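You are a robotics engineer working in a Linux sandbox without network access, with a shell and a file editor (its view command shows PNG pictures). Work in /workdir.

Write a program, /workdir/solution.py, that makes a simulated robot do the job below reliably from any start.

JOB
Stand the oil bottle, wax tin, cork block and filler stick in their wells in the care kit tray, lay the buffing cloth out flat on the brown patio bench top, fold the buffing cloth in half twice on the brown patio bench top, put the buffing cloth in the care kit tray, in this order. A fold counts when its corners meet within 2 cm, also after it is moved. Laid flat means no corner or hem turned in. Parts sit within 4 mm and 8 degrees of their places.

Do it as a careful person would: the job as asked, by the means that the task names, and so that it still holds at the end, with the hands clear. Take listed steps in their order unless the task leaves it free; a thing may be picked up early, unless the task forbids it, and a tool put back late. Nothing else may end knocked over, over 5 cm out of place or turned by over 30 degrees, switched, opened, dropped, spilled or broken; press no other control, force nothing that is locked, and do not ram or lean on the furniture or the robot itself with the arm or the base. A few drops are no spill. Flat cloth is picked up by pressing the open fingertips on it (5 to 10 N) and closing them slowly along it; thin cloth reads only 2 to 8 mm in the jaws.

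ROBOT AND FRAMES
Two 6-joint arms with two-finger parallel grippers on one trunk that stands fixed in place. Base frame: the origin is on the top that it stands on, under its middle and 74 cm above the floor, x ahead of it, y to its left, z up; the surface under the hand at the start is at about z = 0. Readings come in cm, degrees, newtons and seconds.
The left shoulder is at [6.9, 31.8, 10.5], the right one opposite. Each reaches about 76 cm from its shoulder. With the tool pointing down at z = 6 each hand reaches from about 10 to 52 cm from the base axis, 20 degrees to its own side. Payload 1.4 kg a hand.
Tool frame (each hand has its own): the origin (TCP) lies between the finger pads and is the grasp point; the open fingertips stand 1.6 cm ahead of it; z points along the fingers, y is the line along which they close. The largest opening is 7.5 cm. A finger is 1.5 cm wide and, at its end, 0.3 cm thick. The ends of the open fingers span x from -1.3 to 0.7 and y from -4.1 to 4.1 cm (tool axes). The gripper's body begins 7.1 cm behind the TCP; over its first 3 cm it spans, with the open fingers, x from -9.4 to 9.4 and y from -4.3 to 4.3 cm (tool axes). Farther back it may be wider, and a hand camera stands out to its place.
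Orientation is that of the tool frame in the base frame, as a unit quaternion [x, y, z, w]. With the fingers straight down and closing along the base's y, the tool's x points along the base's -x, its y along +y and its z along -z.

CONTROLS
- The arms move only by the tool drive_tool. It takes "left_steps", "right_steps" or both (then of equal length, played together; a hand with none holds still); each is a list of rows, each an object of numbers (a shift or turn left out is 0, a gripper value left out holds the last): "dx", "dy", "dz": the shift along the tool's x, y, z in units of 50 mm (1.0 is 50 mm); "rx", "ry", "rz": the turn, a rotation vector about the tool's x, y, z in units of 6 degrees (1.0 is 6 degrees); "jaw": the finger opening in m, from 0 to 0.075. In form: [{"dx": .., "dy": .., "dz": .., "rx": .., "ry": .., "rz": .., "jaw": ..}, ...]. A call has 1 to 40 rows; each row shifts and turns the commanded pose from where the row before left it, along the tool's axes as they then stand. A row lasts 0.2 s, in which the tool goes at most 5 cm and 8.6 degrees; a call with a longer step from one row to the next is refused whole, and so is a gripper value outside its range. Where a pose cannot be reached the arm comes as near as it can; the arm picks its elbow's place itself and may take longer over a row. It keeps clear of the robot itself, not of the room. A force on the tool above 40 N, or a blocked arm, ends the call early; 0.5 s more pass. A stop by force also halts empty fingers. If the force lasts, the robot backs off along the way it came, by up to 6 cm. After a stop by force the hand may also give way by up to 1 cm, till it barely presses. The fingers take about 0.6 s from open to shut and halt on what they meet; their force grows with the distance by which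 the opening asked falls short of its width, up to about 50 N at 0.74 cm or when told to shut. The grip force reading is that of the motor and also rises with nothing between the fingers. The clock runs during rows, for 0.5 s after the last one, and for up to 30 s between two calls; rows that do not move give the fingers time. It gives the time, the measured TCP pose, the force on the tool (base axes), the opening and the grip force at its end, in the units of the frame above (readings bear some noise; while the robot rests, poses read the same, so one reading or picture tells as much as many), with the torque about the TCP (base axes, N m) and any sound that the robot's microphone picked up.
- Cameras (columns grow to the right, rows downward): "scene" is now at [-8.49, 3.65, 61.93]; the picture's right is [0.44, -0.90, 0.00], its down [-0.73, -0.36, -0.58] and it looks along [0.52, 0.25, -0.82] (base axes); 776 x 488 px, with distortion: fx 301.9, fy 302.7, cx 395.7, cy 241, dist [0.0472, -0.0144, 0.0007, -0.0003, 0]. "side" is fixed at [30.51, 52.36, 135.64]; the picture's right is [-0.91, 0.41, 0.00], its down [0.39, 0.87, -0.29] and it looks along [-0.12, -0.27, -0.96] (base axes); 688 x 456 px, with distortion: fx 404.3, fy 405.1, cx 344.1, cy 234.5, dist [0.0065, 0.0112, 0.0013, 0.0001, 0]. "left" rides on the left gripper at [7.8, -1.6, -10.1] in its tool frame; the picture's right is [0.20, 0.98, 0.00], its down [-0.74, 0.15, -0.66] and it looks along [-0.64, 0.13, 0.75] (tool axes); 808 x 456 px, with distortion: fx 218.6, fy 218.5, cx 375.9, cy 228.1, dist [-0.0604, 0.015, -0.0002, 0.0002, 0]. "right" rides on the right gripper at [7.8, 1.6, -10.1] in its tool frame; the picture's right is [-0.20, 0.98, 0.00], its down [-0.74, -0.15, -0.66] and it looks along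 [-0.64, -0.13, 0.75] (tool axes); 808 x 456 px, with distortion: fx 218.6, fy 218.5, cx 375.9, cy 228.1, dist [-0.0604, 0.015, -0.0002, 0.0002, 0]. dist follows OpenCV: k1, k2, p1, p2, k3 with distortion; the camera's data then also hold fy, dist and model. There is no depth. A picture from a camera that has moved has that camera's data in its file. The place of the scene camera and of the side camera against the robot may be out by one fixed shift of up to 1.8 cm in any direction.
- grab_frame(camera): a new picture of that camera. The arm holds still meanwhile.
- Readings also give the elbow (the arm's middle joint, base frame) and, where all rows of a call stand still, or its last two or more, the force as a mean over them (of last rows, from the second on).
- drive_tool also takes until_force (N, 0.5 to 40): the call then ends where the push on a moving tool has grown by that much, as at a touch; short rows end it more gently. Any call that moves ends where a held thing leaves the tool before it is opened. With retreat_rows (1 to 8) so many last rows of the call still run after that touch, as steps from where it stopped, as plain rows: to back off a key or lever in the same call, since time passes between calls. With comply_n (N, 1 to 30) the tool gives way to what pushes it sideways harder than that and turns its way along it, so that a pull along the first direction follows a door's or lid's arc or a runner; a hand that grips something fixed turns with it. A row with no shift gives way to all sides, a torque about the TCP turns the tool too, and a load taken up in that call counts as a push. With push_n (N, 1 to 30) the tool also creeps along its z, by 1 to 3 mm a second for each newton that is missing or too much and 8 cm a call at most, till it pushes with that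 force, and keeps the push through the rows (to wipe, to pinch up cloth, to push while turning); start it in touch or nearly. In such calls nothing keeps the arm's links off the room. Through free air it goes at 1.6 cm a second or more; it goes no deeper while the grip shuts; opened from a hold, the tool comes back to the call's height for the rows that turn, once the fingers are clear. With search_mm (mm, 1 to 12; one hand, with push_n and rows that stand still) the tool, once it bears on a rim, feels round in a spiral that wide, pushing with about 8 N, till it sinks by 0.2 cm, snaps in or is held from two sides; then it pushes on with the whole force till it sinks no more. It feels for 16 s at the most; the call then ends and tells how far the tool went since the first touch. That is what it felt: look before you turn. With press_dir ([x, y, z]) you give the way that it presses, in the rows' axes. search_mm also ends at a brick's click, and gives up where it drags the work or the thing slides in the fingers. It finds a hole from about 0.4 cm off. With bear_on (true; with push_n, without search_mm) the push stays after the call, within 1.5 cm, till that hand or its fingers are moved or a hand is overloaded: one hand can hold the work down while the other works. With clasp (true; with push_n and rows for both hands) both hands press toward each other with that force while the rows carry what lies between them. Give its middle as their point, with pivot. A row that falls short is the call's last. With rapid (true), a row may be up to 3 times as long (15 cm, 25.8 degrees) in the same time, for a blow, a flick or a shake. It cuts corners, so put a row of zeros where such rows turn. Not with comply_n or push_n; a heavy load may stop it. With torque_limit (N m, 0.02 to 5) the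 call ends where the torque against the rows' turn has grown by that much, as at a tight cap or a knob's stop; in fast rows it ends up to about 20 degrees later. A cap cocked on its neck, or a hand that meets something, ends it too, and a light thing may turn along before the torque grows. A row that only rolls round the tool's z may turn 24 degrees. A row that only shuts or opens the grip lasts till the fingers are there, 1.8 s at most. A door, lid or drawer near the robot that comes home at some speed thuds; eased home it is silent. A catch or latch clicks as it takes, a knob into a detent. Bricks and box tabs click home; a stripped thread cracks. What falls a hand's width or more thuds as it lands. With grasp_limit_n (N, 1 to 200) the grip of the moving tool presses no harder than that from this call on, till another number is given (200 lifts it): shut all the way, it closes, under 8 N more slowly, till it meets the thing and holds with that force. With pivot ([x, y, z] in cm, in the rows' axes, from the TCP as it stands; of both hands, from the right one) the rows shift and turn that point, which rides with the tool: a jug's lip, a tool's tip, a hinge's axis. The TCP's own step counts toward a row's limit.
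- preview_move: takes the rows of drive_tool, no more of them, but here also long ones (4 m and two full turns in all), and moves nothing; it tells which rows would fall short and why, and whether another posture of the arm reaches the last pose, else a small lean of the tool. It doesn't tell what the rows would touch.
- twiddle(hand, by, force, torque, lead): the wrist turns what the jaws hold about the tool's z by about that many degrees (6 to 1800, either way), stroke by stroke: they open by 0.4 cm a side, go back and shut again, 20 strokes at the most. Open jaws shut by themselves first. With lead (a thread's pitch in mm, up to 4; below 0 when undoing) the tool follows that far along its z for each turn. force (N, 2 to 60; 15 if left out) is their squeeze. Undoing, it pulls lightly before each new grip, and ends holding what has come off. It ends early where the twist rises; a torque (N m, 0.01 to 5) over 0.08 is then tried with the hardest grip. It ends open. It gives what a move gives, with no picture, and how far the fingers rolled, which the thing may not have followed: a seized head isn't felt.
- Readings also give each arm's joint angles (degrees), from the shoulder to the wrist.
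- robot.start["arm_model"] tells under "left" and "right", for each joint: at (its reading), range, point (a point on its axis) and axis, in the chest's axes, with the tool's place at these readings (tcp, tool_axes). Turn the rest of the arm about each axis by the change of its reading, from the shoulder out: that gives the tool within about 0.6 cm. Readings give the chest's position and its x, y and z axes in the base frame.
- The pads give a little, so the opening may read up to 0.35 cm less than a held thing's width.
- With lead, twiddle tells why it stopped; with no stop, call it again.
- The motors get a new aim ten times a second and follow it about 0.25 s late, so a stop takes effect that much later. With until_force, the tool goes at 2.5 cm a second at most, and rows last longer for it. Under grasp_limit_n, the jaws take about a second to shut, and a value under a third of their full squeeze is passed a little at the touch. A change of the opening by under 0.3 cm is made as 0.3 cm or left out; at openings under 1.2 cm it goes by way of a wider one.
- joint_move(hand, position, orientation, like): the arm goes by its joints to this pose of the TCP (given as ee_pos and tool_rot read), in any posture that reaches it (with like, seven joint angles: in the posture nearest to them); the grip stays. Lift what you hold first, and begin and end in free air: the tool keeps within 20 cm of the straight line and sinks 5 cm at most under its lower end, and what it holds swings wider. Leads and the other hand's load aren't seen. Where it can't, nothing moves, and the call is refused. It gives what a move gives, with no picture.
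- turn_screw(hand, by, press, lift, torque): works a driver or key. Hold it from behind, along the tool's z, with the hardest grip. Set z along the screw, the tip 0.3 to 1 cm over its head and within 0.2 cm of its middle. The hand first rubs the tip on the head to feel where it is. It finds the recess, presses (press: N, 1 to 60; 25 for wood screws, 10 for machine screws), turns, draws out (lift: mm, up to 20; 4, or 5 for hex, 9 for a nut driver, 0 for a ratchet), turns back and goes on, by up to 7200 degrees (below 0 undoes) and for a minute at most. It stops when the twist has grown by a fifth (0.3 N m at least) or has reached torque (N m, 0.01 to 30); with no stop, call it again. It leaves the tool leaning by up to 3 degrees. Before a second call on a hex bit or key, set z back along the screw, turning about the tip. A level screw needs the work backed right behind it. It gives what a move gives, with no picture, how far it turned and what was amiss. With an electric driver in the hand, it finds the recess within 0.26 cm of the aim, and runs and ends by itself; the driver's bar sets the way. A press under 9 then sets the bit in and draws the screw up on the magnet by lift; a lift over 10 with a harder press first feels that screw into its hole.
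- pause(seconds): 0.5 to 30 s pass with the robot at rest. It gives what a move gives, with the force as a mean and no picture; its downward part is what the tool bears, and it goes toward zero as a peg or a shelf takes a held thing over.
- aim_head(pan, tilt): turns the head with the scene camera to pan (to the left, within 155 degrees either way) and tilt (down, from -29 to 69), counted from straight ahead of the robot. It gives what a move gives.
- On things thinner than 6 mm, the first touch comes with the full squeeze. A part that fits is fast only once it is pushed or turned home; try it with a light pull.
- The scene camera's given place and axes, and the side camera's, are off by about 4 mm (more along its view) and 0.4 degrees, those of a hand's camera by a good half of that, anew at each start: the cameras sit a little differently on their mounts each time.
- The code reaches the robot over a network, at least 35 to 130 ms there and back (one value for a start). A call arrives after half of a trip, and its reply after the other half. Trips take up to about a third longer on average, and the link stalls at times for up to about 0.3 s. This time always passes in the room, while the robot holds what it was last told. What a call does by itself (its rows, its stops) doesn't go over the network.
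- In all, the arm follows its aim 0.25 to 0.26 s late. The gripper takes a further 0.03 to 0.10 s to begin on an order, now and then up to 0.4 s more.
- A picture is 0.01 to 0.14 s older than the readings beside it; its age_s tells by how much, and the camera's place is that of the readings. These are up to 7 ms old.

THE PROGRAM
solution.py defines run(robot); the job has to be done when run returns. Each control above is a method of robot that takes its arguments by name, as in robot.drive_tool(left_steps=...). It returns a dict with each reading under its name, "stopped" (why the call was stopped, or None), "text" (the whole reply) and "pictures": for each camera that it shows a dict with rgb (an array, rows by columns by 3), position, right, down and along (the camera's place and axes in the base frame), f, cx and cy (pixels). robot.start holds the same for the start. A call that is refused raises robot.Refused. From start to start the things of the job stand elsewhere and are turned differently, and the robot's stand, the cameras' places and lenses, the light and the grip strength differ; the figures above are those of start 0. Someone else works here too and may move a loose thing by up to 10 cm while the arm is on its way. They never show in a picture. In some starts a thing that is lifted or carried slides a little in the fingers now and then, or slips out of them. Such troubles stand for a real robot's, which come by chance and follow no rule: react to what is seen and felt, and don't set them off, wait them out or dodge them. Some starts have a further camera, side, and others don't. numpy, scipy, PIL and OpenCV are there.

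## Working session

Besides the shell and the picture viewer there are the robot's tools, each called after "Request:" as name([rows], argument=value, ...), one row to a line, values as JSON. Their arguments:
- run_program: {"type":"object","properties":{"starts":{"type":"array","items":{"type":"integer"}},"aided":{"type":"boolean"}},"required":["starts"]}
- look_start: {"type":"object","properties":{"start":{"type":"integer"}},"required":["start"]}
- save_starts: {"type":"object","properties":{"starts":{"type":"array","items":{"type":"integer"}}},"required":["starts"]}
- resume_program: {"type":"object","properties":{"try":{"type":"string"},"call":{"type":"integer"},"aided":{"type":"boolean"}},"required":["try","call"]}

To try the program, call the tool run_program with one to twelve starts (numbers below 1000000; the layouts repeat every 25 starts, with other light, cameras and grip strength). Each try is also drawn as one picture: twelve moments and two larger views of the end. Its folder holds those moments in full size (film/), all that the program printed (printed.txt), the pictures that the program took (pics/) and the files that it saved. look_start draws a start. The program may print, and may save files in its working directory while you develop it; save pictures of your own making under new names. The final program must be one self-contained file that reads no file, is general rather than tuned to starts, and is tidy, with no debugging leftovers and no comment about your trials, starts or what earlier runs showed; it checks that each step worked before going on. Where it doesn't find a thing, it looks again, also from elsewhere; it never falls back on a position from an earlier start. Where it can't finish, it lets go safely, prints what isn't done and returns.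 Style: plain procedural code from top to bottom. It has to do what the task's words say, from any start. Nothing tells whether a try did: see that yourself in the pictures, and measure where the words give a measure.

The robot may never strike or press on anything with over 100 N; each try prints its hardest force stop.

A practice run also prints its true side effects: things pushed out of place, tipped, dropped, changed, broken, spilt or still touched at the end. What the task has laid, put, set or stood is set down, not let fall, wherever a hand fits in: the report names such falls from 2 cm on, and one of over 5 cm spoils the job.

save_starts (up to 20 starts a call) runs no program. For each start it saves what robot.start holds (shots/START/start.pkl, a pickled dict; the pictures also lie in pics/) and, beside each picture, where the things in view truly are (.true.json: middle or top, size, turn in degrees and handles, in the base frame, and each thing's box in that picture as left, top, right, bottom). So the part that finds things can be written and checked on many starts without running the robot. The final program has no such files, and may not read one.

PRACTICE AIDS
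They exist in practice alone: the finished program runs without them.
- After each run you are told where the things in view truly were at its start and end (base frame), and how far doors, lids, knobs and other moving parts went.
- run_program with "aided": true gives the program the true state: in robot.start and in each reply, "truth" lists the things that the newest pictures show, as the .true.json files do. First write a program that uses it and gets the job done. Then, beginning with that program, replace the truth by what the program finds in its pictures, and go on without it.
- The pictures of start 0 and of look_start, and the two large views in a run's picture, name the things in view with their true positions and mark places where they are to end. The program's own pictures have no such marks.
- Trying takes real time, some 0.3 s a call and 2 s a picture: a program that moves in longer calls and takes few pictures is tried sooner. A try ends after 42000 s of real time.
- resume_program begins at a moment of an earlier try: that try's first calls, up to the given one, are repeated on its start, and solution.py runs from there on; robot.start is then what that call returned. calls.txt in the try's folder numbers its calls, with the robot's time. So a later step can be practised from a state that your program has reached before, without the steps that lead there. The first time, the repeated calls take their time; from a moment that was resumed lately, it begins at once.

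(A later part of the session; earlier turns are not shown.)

Request:
run_program(starts=[161,162,163,164,165,166,167,168,169,170,171,172], aided=true)

```text
start 161: the program ran to its end; ended at 1305 s after 668 calls; force stops 0; side effects: none; picture: runs/153_start161/film.png
truly, at the start (base frame, cm): worktop oil bottle middle [55.0, 28.2, 5.2], turned 93.0 degrees; wax tin middle [56.5, 5.5, 1.9], turned 107.0 degrees; cork block middle [54.4, 16.1, 1.9], turned -52.0 degrees; filler stick middle [42.1, -14.8, 3.4], turned 15.0 degrees; buffing cloth middle [14.3, 58.5, 2.0], its own corners [[25.8, 61.0, 0.5], [13.6, 63.1, 0.1], [2.3, 62.5, 0.1], [9.6, 49.5, 0.1]], 21% lying open; brown patio bench top top [27.0, -20.0, 0.0], turned -90.0 degrees; care kit tray top [28.6, 12.0, 0.6], turned -90.0 degrees; care kit tray middle [32.5, 12.0, 1.8], turned 90.0 degrees
truly, at the end (base frame, cm): worktop oil bottle middle [44.6, 3.3, 5.8], turned 46.0 degrees; wax tin middle [44.6, 9.9, 2.5], turned 83.0 degrees; cork block middle [44.7, 17.1, 2.5], turned 90.0 degrees; filler stick middle [44.6, 21.9, 4.0], turned 27.0 degrees; buffing cloth middle [28.6, 14.1, 1.1], its own corners [[21.3, 5.2, 0.8], [20.6, 5.3, 0.8], [20.4, 5.7, 0.8], [20.8, 5.6, 0.7]], 25% lying open; brown patio bench top top [27.0, -20.0, 0.0], turned -90.0 degrees; care kit tray top [28.5, 12.0, 0.6], turned -90.0 degrees; care kit carton middle [4.5, -66.0, 5.5], turned 96.0 degrees

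start 162: the program ran to its end; ended at 1239 s after 574 calls; force stops 0; side effects: none; picture: runs/153_start162/film.png
truly, at the start (base frame, cm): worktop oil bottle middle [54.3, 3.3, 5.2], turned -174.0 degrees; wax tin middle [45.8, -11.7, 1.9], turned -175.0 degrees; cork block middle [49.3, 11.5, 1.9], turned -15.0 degrees; filler stick middle [39.9, -10.2, 3.4], turned -111.0 degrees; buffing cloth middle [0.2, 52.2, 2.1], its own corners [[12.3, 54.7, 0.1], [0.3, 57.3, 0.1], [-11.4, 57.5, 0.1], [-6.1, 43.8, 0.2]], 21% lying open; brown patio bench top top [22.0, -20.0, 0.0], turned -90.0 degrees; care kit tray top [23.6, 12.0, 0.6], turned -90.0 degrees; care kit tray middle [27.5, 12.0, 1.8], turned 90.0 degrees
truly, at the end (base frame, cm): worktop oil bottle middle [39.7, 3.2, 5.8], turned 162.0 degrees; wax tin middle [39.5, 9.6, 2.5], turned -103.0 degrees; cork block middle [39.6, 17.0, 2.5], turned 90.0 degrees; filler stick middle [39.8, 21.9, 4.0], turned -83.0 degrees; buffing cloth middle [33.3, -18.3, 0.3], its own corners [[47.1, -0.2, 0.8], [53.9, -31.9, 0.3], [19.1, -37.8, 0.1], [18.6, -6.9, 1.0]], 86% lying open; brown patio bench top top [22.0, -20.0, 0.0], turned -90.0 degrees; care kit tray top [23.5, 12.0, 0.6], turned -90.0 degrees; care kit carton middle [-0.5, -66.0, 5.5], turned 96.0 degrees

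start 163: the program ran to its end; ended at 836 s after 456 calls; force stops 1, the hardest at 127 N; side effects: none; picture: runs/153_start163/film.png
truly, at the start (base frame, cm): worktop oil bottle middle [55.0, 20.6, 5.2], turned 121.0 degrees; wax tin middle [57.1, 2.3, 1.9], turned 141.0 degrees; cork block middle [47.6, -9.1, 1.9], turned 57.0 degrees; filler stick middle [42.6, 36.3, 3.4], turned 29.0 degrees; buffing cloth middle [14.4, 60.8, 2.2], its own corners [[27.1, 65.3, 0.2], [14.0, 65.6, 0.1], [1.5, 63.8, 0.2], [10.2, 53.0, 0.1]], 20% lying open; brown patio bench top top [27.0, -15.0, 0.0], turned -90.0 degrees; care kit tray top [28.6, 17.0, 0.6], turned -90.0 degrees; care kit tray middle [32.5, 17.0, 1.8], turned 90.0 degrees
truly, at the end (base frame, cm): worktop oil bottle middle [44.6, 8.1, 5.8], turned 89.0 degrees; wax tin middle [44.5, 14.6, 2.5], turned -146.0 degrees; cork block middle [44.6, 22.0, 2.5], turned 90.0 degrees; filler stick middle [44.6, 26.8, 4.0], turned 17.0 degrees; buffing cloth middle [27.8, 17.6, 1.1], its own corners [[21.1, 8.2, 1.2], [20.6, 10.6, 2.4], [19.9, 7.4, 0.8], [19.7, 9.1, 1.1]], 26% lying open; brown patio bench top top [27.0, -15.0, 0.0], turned -90.0 degrees; care kit tray top [28.6, 16.9, 0.6], turned -90.0 degrees; care kit carton middle [4.5, -61.0, 5.5], turned 96.0 degrees

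start 164: the program ran to its end; ended at 1249 s after 633 calls; force stops 1, the hardest at 40 N; side effects: none; picture: runs/153_start164/film.png
truly, at the start (base frame, cm): worktop oil bottle middle [55.1, 39.3, 5.2], turned -79.0 degrees; wax tin middle [50.0, -11.7, 1.9], turned -146.0 degrees; cork block middle [53.9, 28.9, 1.9], turned 158.0 degrees; filler stick middle [54.1, 21.7, 3.4], turned -180.0 degrees; buffing cloth middle [3.9, 57.7, 2.0], its own corners [[17.3, 60.3, 0.1], [4.2, 62.1, 0.1], [-8.4, 63.5, 0.1], [0.4, 49.6, 0.1]], 21% lying open; brown patio bench top top [27.0, -15.0, 0.0], turned -90.0 degrees; care kit tray top [28.6, 17.0, 0.6], turned -90.0 degrees
truly, at the end (base frame, cm): worktop oil bottle middle [44.7, 8.6, 5.8], turned -123.0 degrees; wax tin middle [44.5, 15.1, 2.5], turned -35.0 degrees; cork block middle [44.3, 22.4, 2.5], turned 92.0 degrees; filler stick middle [44.4, 27.1, 4.0], turned -178.0 degrees; buffing cloth middle [35.2, -21.1, 0.8], its own corners [[29.4, -34.3, 0.3], [29.7, -34.1, 0.1], [47.1, -24.8, 0.3], [46.2, -24.4, 1.6]], 32% lying open; brown patio bench top top [27.0, -15.0, 0.0], turned -90.0 degrees; care kit tray top [28.4, 16.9, 0.6], turned -88.0 degrees; care kit carton middle [4.5, -61.0, 5.5], turned 96.0 degrees

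start 165: the program ran to its end; ended at 1205 s after 604 calls; force stops 0; side effects: none; picture: runs/153_start165/film.png
truly, at the start (base frame, cm): worktop oil bottle middle [53.3, 17.5, 5.2], turned 167.0 degrees; wax tin middle [60.2, 29.5, 1.9], turned -121.0 degrees; cork block middle [54.7, -10.0, 1.9], turned 130.0 degrees; filler stick middle [46.7, -6.7, 3.4], turned -79.0 degrees; buffing cloth middle [8.0, 64.9, 1.9], its own corners [[20.4, 67.6, 0.6], [8.2, 70.4, 0.1], [-4.0, 70.7, 0.1], [2.9, 55.6, 0.1]], 23% lying open; brown patio bench top top [27.0, -15.0, 0.0], turned -90.0 degrees; care kit tray top [28.6, 17.0, 0.6], turned -90.0 degrees; care kit tray middle [32.5, 17.0, 1.8], turned 90.0 degrees
truly, at the end (base frame, cm): worktop oil bottle middle [44.6, 8.2, 5.8], turned 144.0 degrees; wax tin middle [44.5, 14.7, 2.5], turned -169.0 degrees; cork block middle [44.6, 22.0, 2.5], turned -90.0 degrees; filler stick middle [44.8, 26.7, 4.0], turned -57.0 degrees; buffing cloth middle [21.6, -33.1, 2.2], its own corners [[17.8, -34.5, 1.7], [14.5, -26.0, 0.1], [25.0, -39.5, 3.9], [20.2, -29.3, 0.3]], 14% lying open; brown patio bench top top [27.0, -15.0, 0.0], turned -90.0 degrees; care kit tray top [28.5, 17.0, 0.6], turned -90.0 degrees; care kit carton middle [4.5, -61.0, 5.5], turned 96.0 degrees

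start 166: the program ran to its end; ended at 939 s after 513 calls; force stops 1, the hardest at 54 N; side effects: none; picture: runs/153_start166/film.png
truly, at the start (base frame, cm): worktop oil bottle middle [56.7, 10.5, 5.2], turned -87.0 degrees; wax tin middle [54.4, -0.2, 1.9], turned -94.0 degrees; cork block middle [39.0, 37.7, 1.9], turned 78.0 degrees; filler stick middle [52.5, 29.7, 3.4], turned -128.0 degrees; buffing cloth middle [7.5, 63.5, 2.1], its own corners [[19.2, 67.2, 0.1], [7.0, 69.5, 0.1], [-3.2, 69.6, 0.3], [3.3, 54.6, 0.2]], 23% lying open; brown patio bench top top [27.0, -15.0, 0.0], turned -90.0 degrees; care kit tray top [28.6, 17.0, 0.6], turned -90.0 degrees; care kit tray middle [32.5, 17.0, 1.8], turned 90.0 degrees
truly, at the end (base frame, cm): worktop oil bottle middle [44.6, 2.6, 5.8], turned -104.0 degrees; wax tin middle [43.9, 9.3, 2.5], turned 14.0 degrees; cork block middle [42.9, 16.4, 2.5], turned 97.0 degrees; filler stick middle [43.0, 22.2, 4.1], turned -176.0 degrees; buffing cloth middle [26.6, 13.8, 1.1], its own corners [[22.5, 3.1, 2.0], [21.5, 3.5, 1.7], [20.8, 3.1, 0.7], [21.5, 5.6, 2.3]], 25% lying open; brown patio bench top top [27.0, -15.0, 0.0], turned -90.0 degrees; care kit tray top [27.5, 9.6, 0.6], turned -84.0 degrees; care kit carton middle [4.5, -61.0, 5.5], turned 96.0 degrees

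start 167: the program ran to its end; ended at 1216 s after 618 calls; force stops 0; side effects: none; picture: runs/153_start167/film.png
truly, at the start (base frame, cm): worktop oil bottle middle [53.0, 7.0, 5.2], turned 17.0 degrees; wax tin middle [49.4, -9.6, 1.9], turned -6.0 degrees; cork block middle [55.1, 34.9, 1.9], turned -23.0 degrees; filler stick middle [55.4, 12.6, 3.4], turned -171.0 degrees; buffing cloth middle [13.7, 58.0, 1.8], its own corners [[26.6, 61.2, 0.2], [13.4, 62.3, 0.1], [-0.1, 62.5, 0.1], [9.2, 49.5, 0.1]], 25% lying open; brown patio bench top top [27.0, -15.0, 0.0], turned -90.0 degrees; care kit tray top [28.6, 17.0, 0.6], turned -90.0 degrees; care kit tray middle [32.5, 17.0, 1.8], turned 90.0 degrees
truly, at the end (base frame, cm): worktop oil bottle middle [44.9, 8.2, 5.8], turned -6.0 degrees; wax tin middle [44.6, 14.7, 2.5], turned 174.0 degrees; cork block middle [44.5, 21.9, 2.5], turned -89.0 degrees; filler stick middle [44.6, 26.7, 4.0], turned -158.0 degrees; buffing cloth middle [37.0, -15.7, 0.2], its own corners [[20.8, 3.3, 0.7], [21.6, -32.1, 0.1], [53.2, -34.7, 0.4], [56.0, 0.3, 0.1]], 97% lying open; brown patio bench top top [27.0, -15.0, 0.0], turned -90.0 degrees; care kit tray top [28.6, 16.8, 0.6], turned -90.0 degrees; care kit carton middle [4.5, -61.0, 5.5], turned 96.0 degrees

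start 168: the program ran to its end; ended at 1211 s after 612 calls; force stops 0; side effects: none; picture: runs/153_start168/film.png
truly, at the start (base frame, cm): worktop oil bottle middle [46.6, 41.5, 5.2], turned -126.0 degrees; wax tin middle [55.8, -4.1, 1.9], turned 173.0 degrees; cork block middle [55.3, 19.3, 1.9], turned 88.0 degrees; filler stick middle [54.3, 26.3, 3.4], turned -56.0 degrees; buffing cloth middle [11.4, 66.7, 2.1], its own corners [[24.1, 68.9, 0.2], [11.5, 72.3, 0.1], [2.1, 74.6, 0.1], [5.4, 58.4, 0.1]], 21% lying open; brown patio bench top top [27.0, -10.0, 0.0], turned -90.0 degrees; care kit tray top [28.6, 22.0, 0.6], turned -90.0 degrees; care kit tray middle [32.5, 22.0, 1.8], turned 90.0 degrees; care kit carton middle [4.5, -56.0, 5.5], turned 96.0 degrees
truly, at the end (base frame, cm): worktop oil bottle middle [44.7, 13.2, 5.8], turned -174.0 degrees; wax tin middle [44.6, 19.7, 2.5], turned -53.0 degrees; cork block middle [44.9, 27.1, 2.5], turned 91.0 degrees; filler stick middle [44.8, 31.9, 4.0], turned -57.0 degrees; buffing cloth middle [37.0, -16.0, 0.2], its own corners [[22.8, 3.0, 0.1], [55.0, -1.3, 0.4], [52.4, -34.3, 0.1], [17.2, -31.6, 0.6]], 93% lying open; brown patio bench top top [27.0, -10.0, 0.0], turned -90.0 degrees; care kit tray top [28.6, 22.0, 0.6], turned -90.0 degrees; care kit carton middle [4.5, -56.0, 5.5], turned 96.0 degrees; care kit tray middle [32.6, 22.0, 1.8], turned 90.0 degrees; unit leg carton middle [-10.5, -90.0, 8.0], turned 82.0 degrees

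start 169: the program ran to its end; ended at 1421 s after 692 calls; force stops 0; side effects: none; picture: runs/153_start169/film.png
truly, at the start (base frame, cm): worktop oil bottle middle [45.1, 33.7, 5.2], turned -167.0 degrees; wax tin middle [54.1, -2.0, 1.9], turned 5.0 degrees; cork block middle [53.9, 11.1, 1.9], turned -116.0 degrees; filler stick middle [56.9, 19.7, 3.4], turned -114.0 degrees; buffing cloth middle [7.1, 63.3, 2.0], its own corners [[18.7, 68.1, 0.2], [5.1, 68.9, 0.1], [-4.9, 68.3, 0.1], [2.0, 54.2, 0.1]], 22% lying open; brown patio bench top top [27.0, -15.0, 0.0], turned -90.0 degrees; care kit tray top [28.6, 17.0, 0.6], turned -90.0 degrees; care kit tray middle [32.5, 17.0, 1.8], turned 90.0 degrees
truly, at the end (base frame, cm): worktop oil bottle middle [44.6, 8.2, 5.8], turned 73.0 degrees; wax tin middle [44.5, 14.6, 2.5], turned 147.0 degrees; cork block middle [44.6, 22.1, 2.5], turned -90.0 degrees; filler stick middle [44.7, 26.9, 4.0], turned -125.0 degrees; buffing cloth middle [22.9, 19.1, 1.9], its own corners [[25.1, 7.5, 0.9], [24.6, 7.9, 0.8], [22.0, 11.6, 1.2], [25.0, 7.6, 1.6]], 22% lying open; brown patio bench top top [27.0, -15.0, 0.0], turned -90.0 degrees; care kit tray top [28.5, 17.0, 0.6], turned -90.0 degrees; care kit tray middle [32.5, 17.0, 1.8], turned 90.0 degrees; care kit carton middle [4.5, -61.0, 5.5], turned 96.0 degrees

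start 170: the program ran to its end; ended at 1214 s after 609 calls; force stops 0; side effects: none; picture: runs/153_start170/film.png
truly, at the start (base frame, cm): worktop oil bottle middle [54.9, 27.0, 5.2], turned 121.0 degrees; wax tin middle [54.9, 17.5, 1.9], turned 81.0 degrees; cork block middle [48.0, -3.4, 1.9], turned -108.0 degrees; filler stick middle [48.5, 38.5, 3.4], turned -23.0 degrees; buffing cloth middle [6.5, 66.5, 2.2], its own corners [[18.7, 67.6, 0.4], [6.1, 70.8, 0.1], [-6.8, 70.0, 0.1], [5.2, 55.6, 0.1]], 20% lying open; brown patio bench top top [27.0, -10.0, 0.0], turned -90.0 degrees; care kit tray top [28.6, 22.0, 0.6], turned -90.0 degrees; care kit tray middle [32.5, 22.0, 1.8], turned 90.0 degrees; care kit carton middle [4.5, -56.0, 5.5], turned 96.0 degrees
truly, at the end (base frame, cm): worktop oil bottle middle [44.6, 13.3, 5.8], turned 86.0 degrees; wax tin middle [44.5, 19.9, 2.5], turned 80.0 degrees; cork block middle [44.8, 27.0, 2.5], turned -90.0 degrees; filler stick middle [44.6, 31.8, 4.0], turned -82.0 degrees; buffing cloth middle [27.7, -19.5, 0.3], its own corners [[34.8, -38.2, 0.6], [37.0, -3.2, 0.1], [36.4, -2.2, 0.4], [35.6, -36.2, 0.2]], 50% lying open; brown patio bench top top [27.0, -10.0, 0.0], turned -90.0 degrees; care kit tray top [28.5, 22.0, 0.6], turned -90.0 degrees; care kit carton middle [4.5, -56.0, 5.5], turned 96.0 degrees; care kit tray middle [32.5, 22.0, 1.8], turned 90.0 degrees; unit leg carton middle [-10.5, -90.0, 8.0], turned 82.0 degrees

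start 171: the program ran to its end; ended at 1277 s after 644 calls; force stops 1, the hardest at 40 N; side effects: none; picture: runs/153_start171/film.png
truly, at the start (base frame, cm): worktop oil bottle middle [52.4, 38.5, 5.2], turned -26.0 degrees; wax tin middle [58.3, 8.0, 1.9], turned -71.0 degrees; cork block middle [56.2, 18.0, 1.9], turned 177.0 degrees; filler stick middle [44.3, 40.6, 3.4], turned -152.0 degrees; buffing cloth middle [3.2, 60.0, 2.0], its own corners [[16.9, 63.7, 0.3], [3.6, 64.4, 0.1], [-10.0, 63.0, -1.0], [-1.7, 50.4, 0.1]], 24% lying open; brown patio bench top top [27.0, -15.0, 0.0], turned -90.0 degrees; care kit tray top [28.6, 17.0, 0.6], turned -90.0 degrees; care kit tray middle [32.5, 17.0, 1.8], turned 90.0 degrees
truly, at the end (base frame, cm): worktop oil bottle middle [49.9, -4.0, 5.8], turned -69.0 degrees; wax tin middle [48.8, 2.3, 2.5], turned -36.0 degrees; cork block middle [47.4, 9.5, 2.5], turned -82.0 degrees; filler stick middle [48.9, 15.0, 4.0], turned -14.0 degrees; buffing cloth middle [30.3, 8.0, 1.4], its own corners [[24.0, 0.2, 1.1], [27.3, -1.2, 1.4], [25.4, -3.5, 0.9], [24.7, -3.1, 0.7]], 22% lying open; brown patio bench top top [27.0, -15.0, 0.0], turned -90.0 degrees; care kit tray top [32.4, 1.7, 0.6], turned -80.0 degrees; care kit tray middle [36.3, 2.4, 1.8], turned 100.0 degrees; care kit carton middle [4.5, -61.0, 5.5], turned 96.0 degrees

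start 172: the program ran to its end; ended at 882 s after 467 calls; force stops 0; side effects: none; picture: runs/153_start172/film.png
truly, at the start (base frame, cm): worktop oil bottle middle [53.5, 17.8, 5.2], turned -59.0 degrees; wax tin middle [46.8, -4.3, 1.9], turned 91.0 degrees; cork block middle [54.1, 30.3, 1.9], turned -54.0 degrees; filler stick middle [48.9, -14.4, 3.4], turned -143.0 degrees; buffing cloth middle [12.6, 64.3, 1.9], its own corners [[24.9, 67.2, 0.3], [12.5, 69.4, 0.1], [0.4, 66.0, 0.1], [8.5, 54.2, 0.2]], 21% lying open; brown patio bench top top [27.0, -15.0, 0.0], turned -90.0 degrees; care kit tray top [28.6, 17.0, 0.6], turned -90.0 degrees; care kit tray middle [32.5, 17.0, 1.8], turned 90.0 degrees
truly, at the end (base frame, cm): worktop oil bottle middle [44.6, 8.2, 5.8], turned -84.0 degrees; wax tin middle [44.6, 14.9, 2.5], turned 72.0 degrees; cork block middle [44.7, 22.2, 2.5], turned -90.0 degrees; filler stick middle [44.6, 26.8, 4.0], turned -58.0 degrees; buffing cloth middle [28.1, 18.3, 1.1], its own corners [[23.0, 7.0, 0.7], [21.9, 8.8, 0.9], [19.9, 10.3, 0.7], [24.2, 7.3, 0.8]], 28% lying open; brown patio bench top top [27.0, -15.0, 0.0], turned -90.0 degrees; care kit tray top [28.5, 17.1, 0.6], turned -90.0 degrees; care kit tray middle [32.5, 17.1, 1.8], turned 90.0 degrees; care kit carton middle [4.5, -61.0, 5.5], turned 96.0 degrees
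```

```bash
cd /workdir && for f in runs/153*/log.txt; do echo "== $f parts $(grep DONE $f | tail -1 | cut -d' ' -f4-)"; grep -e '^@' -e TROUBLE -e FAILED -e Error -e Stopped -e '^lay' -e '^turn' -e STOPPED -e SHORT $f | sed 's/call \([0-9]*\) t \([0-9]*\)/\1 \2s/' | cut -c1-150; done | head -230
```

```text
== runs/153_start161/log.txt parts 326.6 202
@0 flat 208 334s open 0.21 cover 0.17
@1 flat 233 398s open 0.26 cover 0.28
lay [[41.0, -18.0], [25.0, -31.0]] -50 True
STOPPED drive_tool stopped in row 7 (right hand): the held thing left the tool; the commanded pose is now the measured one
@2 flat 257 452s open 0.37 cover 0.41
lay [[51.0, -7.0], [27.0, -20.0]] -60 False
@3 flat 281 501s open 0.92 cover 1.01 sides [32.6 60.3 35.3 58. ] gaps [ 0.8 26.   0.1  1. ] shear 6.4
lay [[49.0, -6.0], [53.0, -34.0]] 8 True
@4 flat 310 563s open 0.87 cover 0.96 sides [37.8 60.1 33.  57.6] gaps [10.  26.   0.4  0.5] shear 1.9
lay [[18.0, -7.0], [18.0, -35.0]] 0 False
STOPPED drive_tool stopped in row 7 (left hand): the held thing left the tool; the commanded pose is now the measured one
STOPPED drive_tool stopped in row 7 (left hand): the held thing left the tool; the commanded pose is now the measured one
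STOPPED drive_tool stopped in row 1 (left hand): the held thing left the tool; the commanded pose is now the measured one
TROUBLE the fingers don't get hold of the cloth
@5 flat 348 631s open 0.88 cover 0.97 sides [37.8 60.9 33.4 58.3] gaps [10.1 26.   0.3  0.6] shear 1.9
lay [[17.0, -8.0], [17.0, -29.0]] 1 False
STOPPED drive_tool stopped in row 7 (right hand): the held thing left the tool; the commanded pose is now the measured one
@6 flat 386 714s open 0.82 cover 0.91 sides [37.6 54.2 34.2 58.5] gaps [15.  18.8  4.7  0.7] shear -3.9
STOPPED drive_tool stopped in row 9 (right hand): the held thing left the tool; the commanded pose is now the measured one
TROUBLE stopped in row 9 (right hand): the held thing left the tool; the commanded pose is now the measured one
@7 flat 411 772s open 0.2 cover 0.21
lay [[31.0, -19.0], [49.0, -31.0]] 58 False
@8 flat 436 829s open 0.68 cover 0.72
lay [[36.0, -5.0], [52.0, -24.0]] 40 True
@9 flat 457 879s open 0.82 cover 0.87 sides [34.7 32.6 34.  29. ] gaps [0.7 2.1 0.8 0.2] shear -0.4
lay [[18.0, -1.0], [18.0, -34.0]] 1 False
@10 flat 488 945s open 0.98 cover 1.03 sides [36.1 35.4 34.8 35.3] gaps [0.9 0.5 0.2 0.5] shear 0.4
@11 centred 495 953s open 0.98 pairs [34.4 35.2 35.3 35.3 49.3 49.9] w [4.51, 4.51]
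@12 tent 506 971s open 0.75 pairs [25.6 27.5 35.  35.  43.7 44.1] w [0.22, 0.22]
@13 hang 510 980s open 0.13 pairs [ 0.6  1.6 34.3 34.6 34.8 35.1] w [0.22, 0.22]
@14 fold 515 995s open 0.5 cover 0.55 sides [18.7 36.  18.2 35.8] gaps [0.8 0.3 0.3 0.4] pairs [ 0.1  1.  34.7 34.8 35.4 35.5] w [4.0, 4.0]
@15 fold 523 1021s open 0.51 cover 0.55 sides [36.4 18.  36.3 18.4] gaps [0.5 0.4 0.5 0.8] pairs [ 0.2  0.9 34.8 34.9 35.4 35.5] w [0.0, 0.0]
@16 centred 530 1030s open 0.51 pairs [ 0.2  0.9 34.8 34.9 35.4 35.5] w [7.4, 7.4]
STOPPED drive_tool stopped in row 3 (right hand): the held thing left the tool; the commanded pose is now the measured one
STOPPED drive_tool stopped in row 4 (right hand): the held thing left the tool; the commanded pose is now the measured one
STOPPED drive_tool stopped in row 3 (right hand): the held thing left the tool; the commanded pose is now the measured one
@17 shut 551 1067s open 0.4 pairs [ 0.3  1.6 23.3 23.5 24.8 25.1] w [0.3, 0.41]
@18 tent 556 1070s open 0.35 pairs [ 0.3  1.7 20.4 20.7 22.  22.3] w [0.3, 0.41]
@19 hang 560 1079s open 0.1 pairs [1.3 1.7 2.4 2.7 2.7 3.1] w [0.3, 0.41]
@20 fold 565 1094s open 0.26 cover 0.27 sides [17.8 17.8 17.7 19.7] gaps [1.6 0.9 0.5 0.9] pairs [0.8 0.9 1.4 1.5 1.7 1.8] w [3.96, 4.0]
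@21 pushed 583 1123s open 0.26 pairs [0.8 0.9 1.4 1.5 1.7 1.8] w [7.47, 0.0]
@22 squared 587 1135s open 0.26 cover 0.28 sides [18.9 17.4 17.6 19.8] gaps [1.6 1.3 0.2 0.9] pairs [0.8 0.9 1.4 1.5 1.7 1.8] w [7.47, 0.0]
@23 pushed 603 1156s open 0.25 pairs [0.2 0.6 0.8 1.8 2.1 2.4] w [7.47, 0.0]
@24 squared 607 1167s open 0.25 cover 0.28 sides [18.4 17.7 18.4 19.2] gaps [1.5 1.2 0.5 1.3] pairs [1.  1.  1.3 1.8 2.2 2.7] w [7.47, 0.0]
@25 stow 622 1198s open 0.26 cover 0.27 sides [18.  17.6 18.4 18. ] gaps [1.  0.8 0.9 0.3] pairs [0.7 0.9 1.  1.5 1.7 2.1] w [7.47, 7.47]
@26 stow 630 1216s open 0.26 cover 0.27 sides [18.2 17.5 18.4 18.3] gaps [1.3 0.8 0.8 0.2] pairs [0.6 0.9 0.9 1.4 1.6 1.9] w [7.47, 7.47]
@27 stow 638 1234s open 0.25 cover 0.27 sides [18.2 17.8 18.2 17.8] gaps [1.1 0.9 0.8 0. ] pairs [0.6 0.9 1.  1.4 1.6 1.9] w [7.47, 7.47]
@28 stow 647 1254s open 0.25 cover 0.27 sides [18.2 17.5 18.2 18.3] gaps [1.3 0.7 0.7 0.1] pairs [0.6 0.9 0.9 1.4 1.6 1.9] w [7.47, 7.47]
@29 stow 656 1273s open 0.26 cover 0.27 sides [18.1 17.8 18.4 17.8] gaps [1.  0.8 0.8 0.2] pairs [0.6 0.9 1.  1.4 1.6 1.9] w [7.47, 7.47]
@30 stow 668 1305s open 0.25 cover 0.28 sides [17.9 18.  19.  18.5] gaps [1.1 0.8 0.5 0.4] pairs [0.4 0.4 0.4 0.6 0.7 1. ] w [3.48, 7.47]
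== runs/153_start162/log.txt parts 319.7 197
@0 flat 203 327s open 0.21 cover 0.23
@1 flat 220 379s open 0.31 cover 0.32
lay [[47.0, -6.0], [17.0, -20.0]] -64 False
@2 flat 249 441s open 0.51 cover 0.51
lay [[22.0, -5.0], [46.0, -30.0]] 43 True
STOPPED drive_tool stopped in row 7 (left hand): the held thing left the tool; the commanded pose is now the measured one
@3 flat 280 522s open 0.51 cover 0.53
lay [[40.0, -14.0], [18.0, -37.0]] -43 False
STOPPED drive_tool stopped in row 7 (right hand): the held thing left the tool; the commanded pose is now the measured one
@4 flat 311 606s open 0.46 cover 0.47
lay [[44.0, -17.0], [17.0, -38.0]] -53 True
@5 flat 332 659s open 0.9 cover 0.94 sides [30.6 34.8 32.6 35.6] gaps [0.3 0.1 0.6 0.8] shear -1.7
lay [[18.0, -3.0], [18.0, -37.0]] 0 False
@6 flat 352 709s open 0.93 cover 0.98 sides [35.3 35.4 30.7 35.7] gaps [0.7 0.4 0.1 0.8] shear -0.4
lay [[56.0, -7.0], [51.0, -41.0]] -7 True
@7 flat 373 760s open 0.92 cover 0.97 sides [31.5 35.2 35.  36.1] gaps [0.3 0.2 0.5 1.3] shear -0.3
lay [[20.0, -3.0], [17.0, -37.0]] -4 False
STOPPED drive_tool stopped in row 6 (right hand): the held thing left the tool; the commanded pose is now the measured one
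@8 flat 395 814s open 0.98 cover 1.03 sides [35.4 34.9 36.3 35.8] gaps [0.6 2.2 0.5 0.9] shear 1.8
@9 flat 407 838s open 0.88 cover 0.93 sides [32.2 31.6 35.4 35.6] gaps [0.3 0.4 0.1 0.6] shear -2.0
lay [[52.0, -3.0], [55.0, -38.0]] 5 True
@10 flat 427 894s open 0.9 cover 0.96 sides [32.9 34.8 35.3 35.9] gaps [0.7 2.8 3.3 1.1] shear -2.2
turn tuck
@11 turned 435 920s open 0.79 cover 0.84 sides [35.6 24.8 36.3 34.4] gaps [1.5 0.8 0.7 4.8] shear -0.4 pairs [23.5 27.3 32.5 33.1 39.4 43.4] w [0.0, 0
lay [[41.0, -6.0], [17.0, -19.0]] -61 False
@12 flat 469 994s open 0.74 cover 0.77
lay [[43.0, -3.0], [51.0, -30.0]] 17 True
@13 flat 489 1045s open 0.82 cover 0.91 sides [36.  53.7 33.2 57.2] gaps [12.6 21.3  0.3  0.2] shear 1.6
lay [[18.0, -2.0], [18.0, -33.0]] 0 False
STOPPED drive_tool stopped in row 7 (left hand): the held thing left the tool; the commanded pose is now the measured one
@14 flat 513 1098s open 0.98 cover 1.04 sides [35.5 36.  36.  34.7] gaps [0.8 1.6 0.3 0.4] shear 0.5
@15 flat 525 1123s open 0.91 cover 0.97 sides [33.3 33.6 35.4 34.7] gaps [0.3 0.8 0.1 0.6] shear -2.8
TROUBLE the left hand can't get down at [44.  -4.5]
@16 flat 530 1133s open 0.91 cover 0.97 sides [33.3 33.6 35.4 34.7] gaps [0.3 0.8 0.1 0.6] shear -2.8
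TROUBLE the left hand can't get down at [44.  -4.5]
@17 flat 531 1133s open 0.91 cover 0.97 sides [33.3 33.6 35.5 34.7] gaps [0.3 0.8 0.1 0.6] shear -2.8
TROUBLE the left hand can't get down at [44.  -4.5]
@18 flat 532 1133s open 0.91 cover 0.97 sides [33.3 33.6 35.4 34.7] gaps [0.3 0.8 0.1 0.6] shear -2.7
TROUBLE the left hand can't get down at [44.  -4.5]
@19 flat 533 1133s open 0.91 cover 0.97 sides [33.3 33.6 35.4 34.7] gaps [0.3 0.8 0.1 0.6] shear -2.7
lay [[49.0, -6.0], [55.0, -33.0]] 13 True
@20 flat 554 1185s open 0.91 cover 1.01 sides [32.4 57.6 35.  61.9] gaps [13.  17.5  0.4  0.6] shear 0.4
lay [[21.0, -3.0], [17.0, -34.0]] -8 False
@21 flat 574 1239s open 0.86 cover 0.95 sides [29.2 59.3 33.1 58.2] gaps [ 4.1 23.   0.3  0.5] shear 4.5
FAILED Traceback (most recent call last):
    if name=='flat' and job.reading['time']>LIMIT[0]: log(s); raise KeyError('time')
KeyError: 'time'
== runs/153_start163/log.txt parts 268.4 174
@0 flat 180 276s open 0.2 cover 0.17
STOPPED drive_tool stopped in row 6 (left hand): the held thing left the tool; the commanded pose is now the measured one
@1 flat 199 332s open 0.24 cover 0.25
lay [[43.0, -11.0], [20.0, -27.0]] -55 True
STOPPED drive_tool stopped in row 6 (right hand): the held thing left the tool; the commanded pose is now the measured one
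@2 flat 225 386s open 0.5 cover 0.54
lay [[31.0, -4.0], [42.0, -38.0]] 17 False
@3 flat 245 433s open 0.99 cover 1.04 sides [35.6 35.7 35.7 35.3] gaps [0.4 0.1 0.5 0.7] shear 0.2
@4 centred 252 441s open 0.99 pairs [34.8 35.  35.1 35.5 49.3 50. ] w [4.49, 4.51]
@5 tent 263 460s open 0.76 pairs [26.1 27.6 34.7 35.1 43.6 44.5] w [0.29, 0.22]
@6 hang 267 468s open 0.11 pairs [ 1.4  2.  34.1 34.6 34.7 35.3] w [0.29, 0.22]
@7 fold 272 483s open 0.51 cover 0.54 sides [17.9 36.3 18.2 35.5] gaps [0.3 0.1 0.4 0.6] pairs [ 0.4  1.6 34.4 34.7 35.1 35.4] w [3.96, 4.01]
@8 fold 280 508s open 0.51 cover 0.54 sides [36.1 18.  35.9 17.8] gaps [0.  0.4 0.4 0.1] pairs [ 0.4  1.6 34.6 34.8 35.2 35.5] w [0.0, 0.0]
@9 centred 287 517s open 0.51 pairs [ 0.4  1.6 34.6 34.8 35.2 35.5] w [7.39, 7.44]
STOPPED drive_tool stopped in row 10 (left hand): the held thing left the tool; the commanded pose is now the measured one
STOPPED drive_tool stopped in row 1 (right hand): the held thing left the tool; the commanded pose is now the measured one
STOPPED drive_tool stopped in row 13 (right hand): the held thing left the tool; the commanded pose is now the measured one
@10 shut 309 555s open 0.41 pairs [ 0.4  2.1 25.5 25.9 27.2 27.6] w [0.34, 0.6]
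@11 tent 314 558s open 0.35 pairs [ 0.4  2.2 22.3 22.6 24.1 24.4] w [0.34, 0.41]
@12 hang 318 567s open 0.09 pairs [1.5 2.4 3.3 3.6 3.9 4.9] w [0.31, 0.41]
@13 fold 323 583s open 0.26 cover 0.28 sides [17.7 18.3 19.3 18.1] gaps [0.3 0.9 0.6 1.4] pairs [0.6 1.8 2.  2.3 2.3 3.3] w [4.03, 4.01]
@14 pushed 343 613s open 0.26 pairs [0.9 1.4 1.5 1.8 2.6 2.8] w [7.49, 0.0]
@15 squared 347 624s open 0.26 cover 0.28 sides [18.3 17.7 18.9 18.4] gaps [0.3 1.3 0.5 1.3] pairs [0.6 1.8 1.9 1.9 2.4 3.2] w [7.49, 0.0]
@16 pushed 363 646s open 0.26 pairs [0.4 1.6 1.9 1.9 2.2 2.8] w [7.49, 0.0]
@17 squared 367 657s open 0.27 cover 0.28 sides [17.9 17.8 19.1 18.3] gaps [0.2 1.1 0.6 1.5] pairs [0.3 1.8 1.9 2.  2.2 3.1] w [7.49, 0.0]
@18 stow 382 689s open 0.26 cover 0.27 sides [17.9 18.8 19.2 17.3] gaps [1.1 0.7 1.5 0.5] pairs [0.3 1.9 1.9 2.  2.4 3.2] w [7.49, 7.44]
STOPPED drive_tool stopped in row 7 (left hand): the held thing left the tool; the commanded pose is now the measured one
@19 stow 395 721s open 0.26 cover 0.33 sides [20.6 19.8 20.9 17.6] gaps [0.1 1.  0.6 0. ] pairs [1.3 1.6 1.6 1.9 2.6 3.3] w [3.55, 7.44]
STOPPED drive_tool stopped in row 7 (left hand): the held thing left the tool; the commanded pose is now the measured one
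@20 stow 408 747s open 0.26 cover 0.33 sides [22.  19.8 20.9 17.3] gaps [0.1 0.8 0.6 0.1] pairs [1.3 1.6 1.7 2.1 2.7 3.5] w [3.55, 7.44]
@21 stow 420 772s open 0.26 cover 0.33 sides [22.4 19.7 20.6 17.7] gaps [0.4 0.9 0.5 0. ] pairs [1.4 1.7 1.7 2.2 2.8 3.6] w [3.55, 7.44]
@22 stow 432 797s open 0.26 cover 0.33 sides [22.6 19.7 20.2 17.7] gaps [0.9 0.8 0.6 0.2] pairs [1.4 1.7 1.7 2.2 2.7 3.6] w [3.53, 7.44]
TROUBLE the fingers don't get hold of the folded cloth
@23 stow 443 815s open 0.26 cover 0.33 sides [24.9 20.  21.3 16.7] gaps [0.3 1.  0.5 0.1] pairs [1.5 1.7 1.8 2.2 2.7 3.6] w [3.5, 7.44]
STOPPED drive_tool stopped in row 2 (left hand): the force on the tool passed its limit at 127 N (the readings are from after the stop); the commanded
TROUBLE the fingers don't get hold of the folded cloth
@24 stow 456 836s open 0.26 cover 0.29 sides [18.1 19.7 20.2 17.4] gaps [0.6 0.9 0.5 2.1] pairs [1.5 1.7 1.7 2.2 2.7 3.6] w [3.5, 7.44]
== runs/153_start164/log.txt parts 290.5 193
@0 flat 199 298s open 0.21 cover 0.22
@1 flat 216 344s open 0.33 cover 0.35
lay [[49.0, -15.0], [18.0, -25.0]] -72 True
@2 flat 244 401s open 0.39 cover 0.42
lay [[53.0, 0.0], [57.0, -27.0]] 8 True
TROUBLE the right hand can't reach [ 55.1 -27.6   4. ]
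@3 flat 250 417s open 0.39 cover 0.42
lay [[53.0, 0.0], [57.0, -31.0]] 7 True
STOPPED drive_tool stopped in row 7 (left hand): the held thing left the tool; the commanded pose is now the measured one
TROUBLE the fingers don't get hold of the cloth
@4 flat 284 494s open 0.43 cover 0.46
lay [[38.0, -21.0], [55.0, -43.0]] 37 False
@5 flat 308 547s open 0.96 cover 1.01 sides [34.9 35.7 35.3 35. ] gaps [1.2 3.5 1.2 0.7] shear 2.9
turn tuck
@6 turned 316 573s open 0.8 cover 0.84 sides [36.3 28.6 33.3 31.8] gaps [3.9 0.9 3.6 0.6] shear -5.1 pairs [26.6 28.1 29.5 31.  35.5 45.3] w [0.0, 0.0
lay [[40.0, -1.0], [15.0, -20.0]] -52 False
STOPPED drive_tool stopped in row 7 (left hand): the held thing left the tool; the commanded pose is now the measured one
@7 flat 338 624s open 0.97 cover 1.02 sides [35.3 35.4 35.5 35.2] gaps [0.6 3.  0.6 0.6] shear 2.6
turn tuck
@8 turned 346 650s open 0.92 cover 0.97 sides [35.4 34.6 33.3 34.5] gaps [3.3 0.7 1.  0.6] shear -3.2 pairs [29.8 31.4 31.4 34.9 41.4 48.4] w [0.0, 0.
lay [[15.0, -12.0], [30.0, -43.0]] 25 False
@9 flat 367 702s open 0.99 cover 1.04 sides [36.  35.5 35.1 35.5] gaps [1.  0.1 0.5 0.5] shear -0.4
@10 flat 374 721s open 1.0 cover 1.04 sides [36.  35.5 35.1 35.5] gaps [1.  0.1 0.5 0.5] shear -0.3
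@11 centred 381 729s open 1.0 pairs [34.7 34.8 35.  35.2 49.1 49.6] w [4.4, 4.42]
@12 tent 392 742s open 0.77 pairs [25.9 27.7 35.  35.2 43.6 44.7] w [0.22, 0.22]
@13 hang 396 750s open 0.12 pairs [ 1.8  2.1 34.  34.8 35.  35.8] w [0.22, 0.22]
@14 fold 401 765s open 0.51 cover 0.54 sides [18.5 36.  18.1 36. ] gaps [0.8 0.2 0.4 0.1] pairs [ 0.7  1.2 34.4 35.  35.2 35.8] w [4.0, 4.0]
@15 fold 409 790s open 0.51 cover 0.54 sides [36.4 17.8 36.  18.4] gaps [0.5 0.4 0.3 0.7] pairs [ 0.7  1.3 34.5 35.  35.4 35.9] w [0.0, 0.0]
@16 centred 416 798s open 0.51 pairs [ 0.7  1.3 34.5 35.  35.4 35.9] w [7.41, 7.41]
STOPPED drive_tool stopped in row 8 (right hand): the held thing left the tool; the commanded pose is now the measured one
STOPPED drive_tool stopped in row 4 (left hand): the held thing left the tool; the commanded pose is now the measured one
TROUBLE stopped in row 4 (left hand): the held thing left the tool; the commanded pose is now the measured one
@17 flat 427 822s open 0.46 cover 0.49
lay [[49.0, -7.0], [18.0, -18.0]] -71 False
STOPPED drive_tool stopped in row 2 (left hand): the force on the tool passed its limit at 40 N (the readings are from after the stop); the commanded 
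TROUBLE stopped in row 2 (left hand): the force on the tool passed its limit at 40 N (the readings are from after the stop); the commanded pose is now
@18 flat 456 888s open 0.47 cover 0.50
lay [[20.0, 2.0], [23.0, -30.0]] 6 False
STOPPED drive_tool stopped in row 7 (left hand): the held thing left the tool; the commanded pose is now the measured one
@19 flat 479 939s open 0.47 cover 0.49
lay [[38.0, -2.0], [34.0, -37.0]] -6 True
@20 flat 507 992s open 0.4 cover 0.46
turn round
@21 flat 515 1020s open 0.41 cover 0.44
lay [[35.0, -9.0], [20.0, -40.0]] -25 False
@22 flat 536 1068s open 0.96 cover 1.01 sides [35.2 35.  34.7 35.5] gaps [0.7 0.1 1.3 0.9] shear -1.2
@23 flat 547 1092s open 0.97 cover 1.02 sides [35.9 35.5 34.5 35.5] gaps [0.7 0.  1.2 0.7] shear -0.5
@24 flat 557 1114s open 0.97 cover 1.03 sides [35.9 35.6 34.5 35.6] gaps [0.7 0.1 1.2 0.6] shear -0.4
@25 centred 564 1122s open 0.97 pairs [34.3 34.3 34.5 34.8 47.8 49.7] w [4.4, 4.42]
@26 tent 575 1135s open 0.74 pairs [25.6 26.5 34.1 35.  42.5 44. ] w [0.22, 0.22]
@27 hang 579 1144s open 0.12 pairs [ 0.8  2.7 33.8 34.1 34.3 34.6] w [0.22, 0.22]
@28 fold 584 1159s open 0.51 cover 0.54 sides [18.7 36.1 17.9 35.7] gaps [0.7 0.3 0.3 0.5] pairs [ 0.5  1.4 34.5 34.6 34.9 35. ] w [4.0, 4.0]
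@29 fold 592 1184s open 0.51 cover 0.54 sides [36.4 17.9 36.  18.2] gaps [0.5 0.4 0.5 0.4] pairs [ 0.4  1.3 34.7 34.7 35.  35. ] w [0.0, 0.0]
@30 centred 599 1192s open 0.51 pairs [ 0.4  1.3 34.7 34.7 35.  35. ] w [7.41, 7.41]
STOPPED drive_tool stopped in row 3 (left hand): the held thing left the tool; the commanded pose is now the measured one
STOPPED drive_tool stopped in row 7 (left hand): the held thing left the tool; the commanded pose is now the measured one
STOPPED drive_tool stopped in row 9 (right hand): the held thing left the tool; the commanded pose is now the measured one
STOPPED drive_tool stopped in row 4 (right hand): the held thing left the tool; the commanded pose is now the measured one
@31 shut 623 1235s open 0.39 pairs [ 0.4  1.8 23.1 23.4 23.6 24. ] w [0.35, 0.37]
@32 tent 628 1238s open 0.34 pairs [ 0.4  1.3 21.  21.2 21.4 21.7] w [0.35, 0.35]
TROUBLE the cloth isn't held by its middle
@33 flat 633 1249s open 0.32 cover 0.34
FAILED Traceback (most recent call last):
    if name=='flat' and job.reading['time']>LIMIT[0]: log(s); raise KeyError('time')
KeyError: 'time'
== runs/153_start165/log.txt parts 262.2 168
@0 flat 174 270s open 0.23 cover 0.24
@1 flat 191 321s open 0.32 cover 0.34
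lay [[54.0, -5.0], [32.0, -23.0]] -50 True
STOPPED drive_tool stopped in row 5 (right hand): the held thing left the tool; the commanded pose is now the measured one
STOPPED drive_tool stopped in row 2 (right hand): the held thing left the tool; the commanded pose is now the measured one
@2 flat 219 374s open 0.67 cover 0.72
lay [[32.0, -2.0], [32.0, -38.0]] -1 False
@3 flat 239 420s open 0.9 cover 0.94 sides [32.6 35.  32.1 35.6] gaps [0.7 0.3 0.5 1.1] shear 0.0
@4 flat 249 442s open 0.9 cover 0.94 sides [32.5 35.1 32.1 35.5] gaps [0.5 0.3 0.6 1. ] shear 0.4
@5 flat 262 463s open 0.91 cover 0.95 sides [32.3 35.1 32.5 36. ] gaps [0.5 0.3 0.6 1.3] shear 0.0
@6 flat 271 485s open 0.91 cover 0.95 sides [32.3 35.2 32.5 35.9] gaps [0.5 0.3 0.6 1.2] shear 0.2
@7 flat 280 506s open 0.9 cover 0.95 sides [32.2 35.3 32.5 35.6] gaps [0.5 0.2 0.5 1.2] shear 0.3
@8 flat 293 528s open 0.91 cover 0.96 sides [32.4 35.6 32.6 35.8] gaps [0.4 0.3 0.6 1.3] shear -0.1
lay [[19.0, 0.0], [19.0, -35.0]] -1 False
STOPPED drive_tool stopped in row 4 (right hand): the held thing left the tool; the commanded pose is now the measured one
STOPPED drive_tool stopped in row 2 (right hand): the held thing left the tool; the commanded pose is now the measured one
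@9 flat 316 580s open 0.89 cover 0.94 sides [32.3 35.4 31.9 35.4] gaps [0.6 0.  1.1 1.3] shear -0.3
lay [[51.0, -1.0], [50.0, -36.0]] -2 True
@10 flat 336 625s open 0.95 cover 1.00 sides [33.1 35.6 35.5 35.9] gaps [0.1 0.4 2.4 2.6] shear -1.3
@11 flat 348 648s open 0.98 cover 1.04 sides [35.3 35.8 35.6 35.6] gaps [0.4 0.6 1.9 0.1] shear -2.4
@12 flat 357 671s open 0.99 cover 1.04 sides [35.2 35.8 35.8 35.6] gaps [0.5 0.6 1.3 0.2] shear -1.7
turn tuck
@13 turned 365 697s open 0.76 cover 0.81 sides [30.  29.7 35.  30.3] gaps [0.  0.1 1.  1.4] shear -3.9 pairs [27.9 28.5 33.  34.3 41.3 46.3] w [0.0, 0
lay [[30.0, 1.0], [16.0, -23.0]] -29 False
@14 flat 388 748s open 0.9 cover 0.95 sides [35.3 32.8 35.5 32. ] gaps [0.5 0.1 0.4 0.2] shear -1.0
lay [[52.0, -0.0], [55.0, -31.0]] 6 True
```

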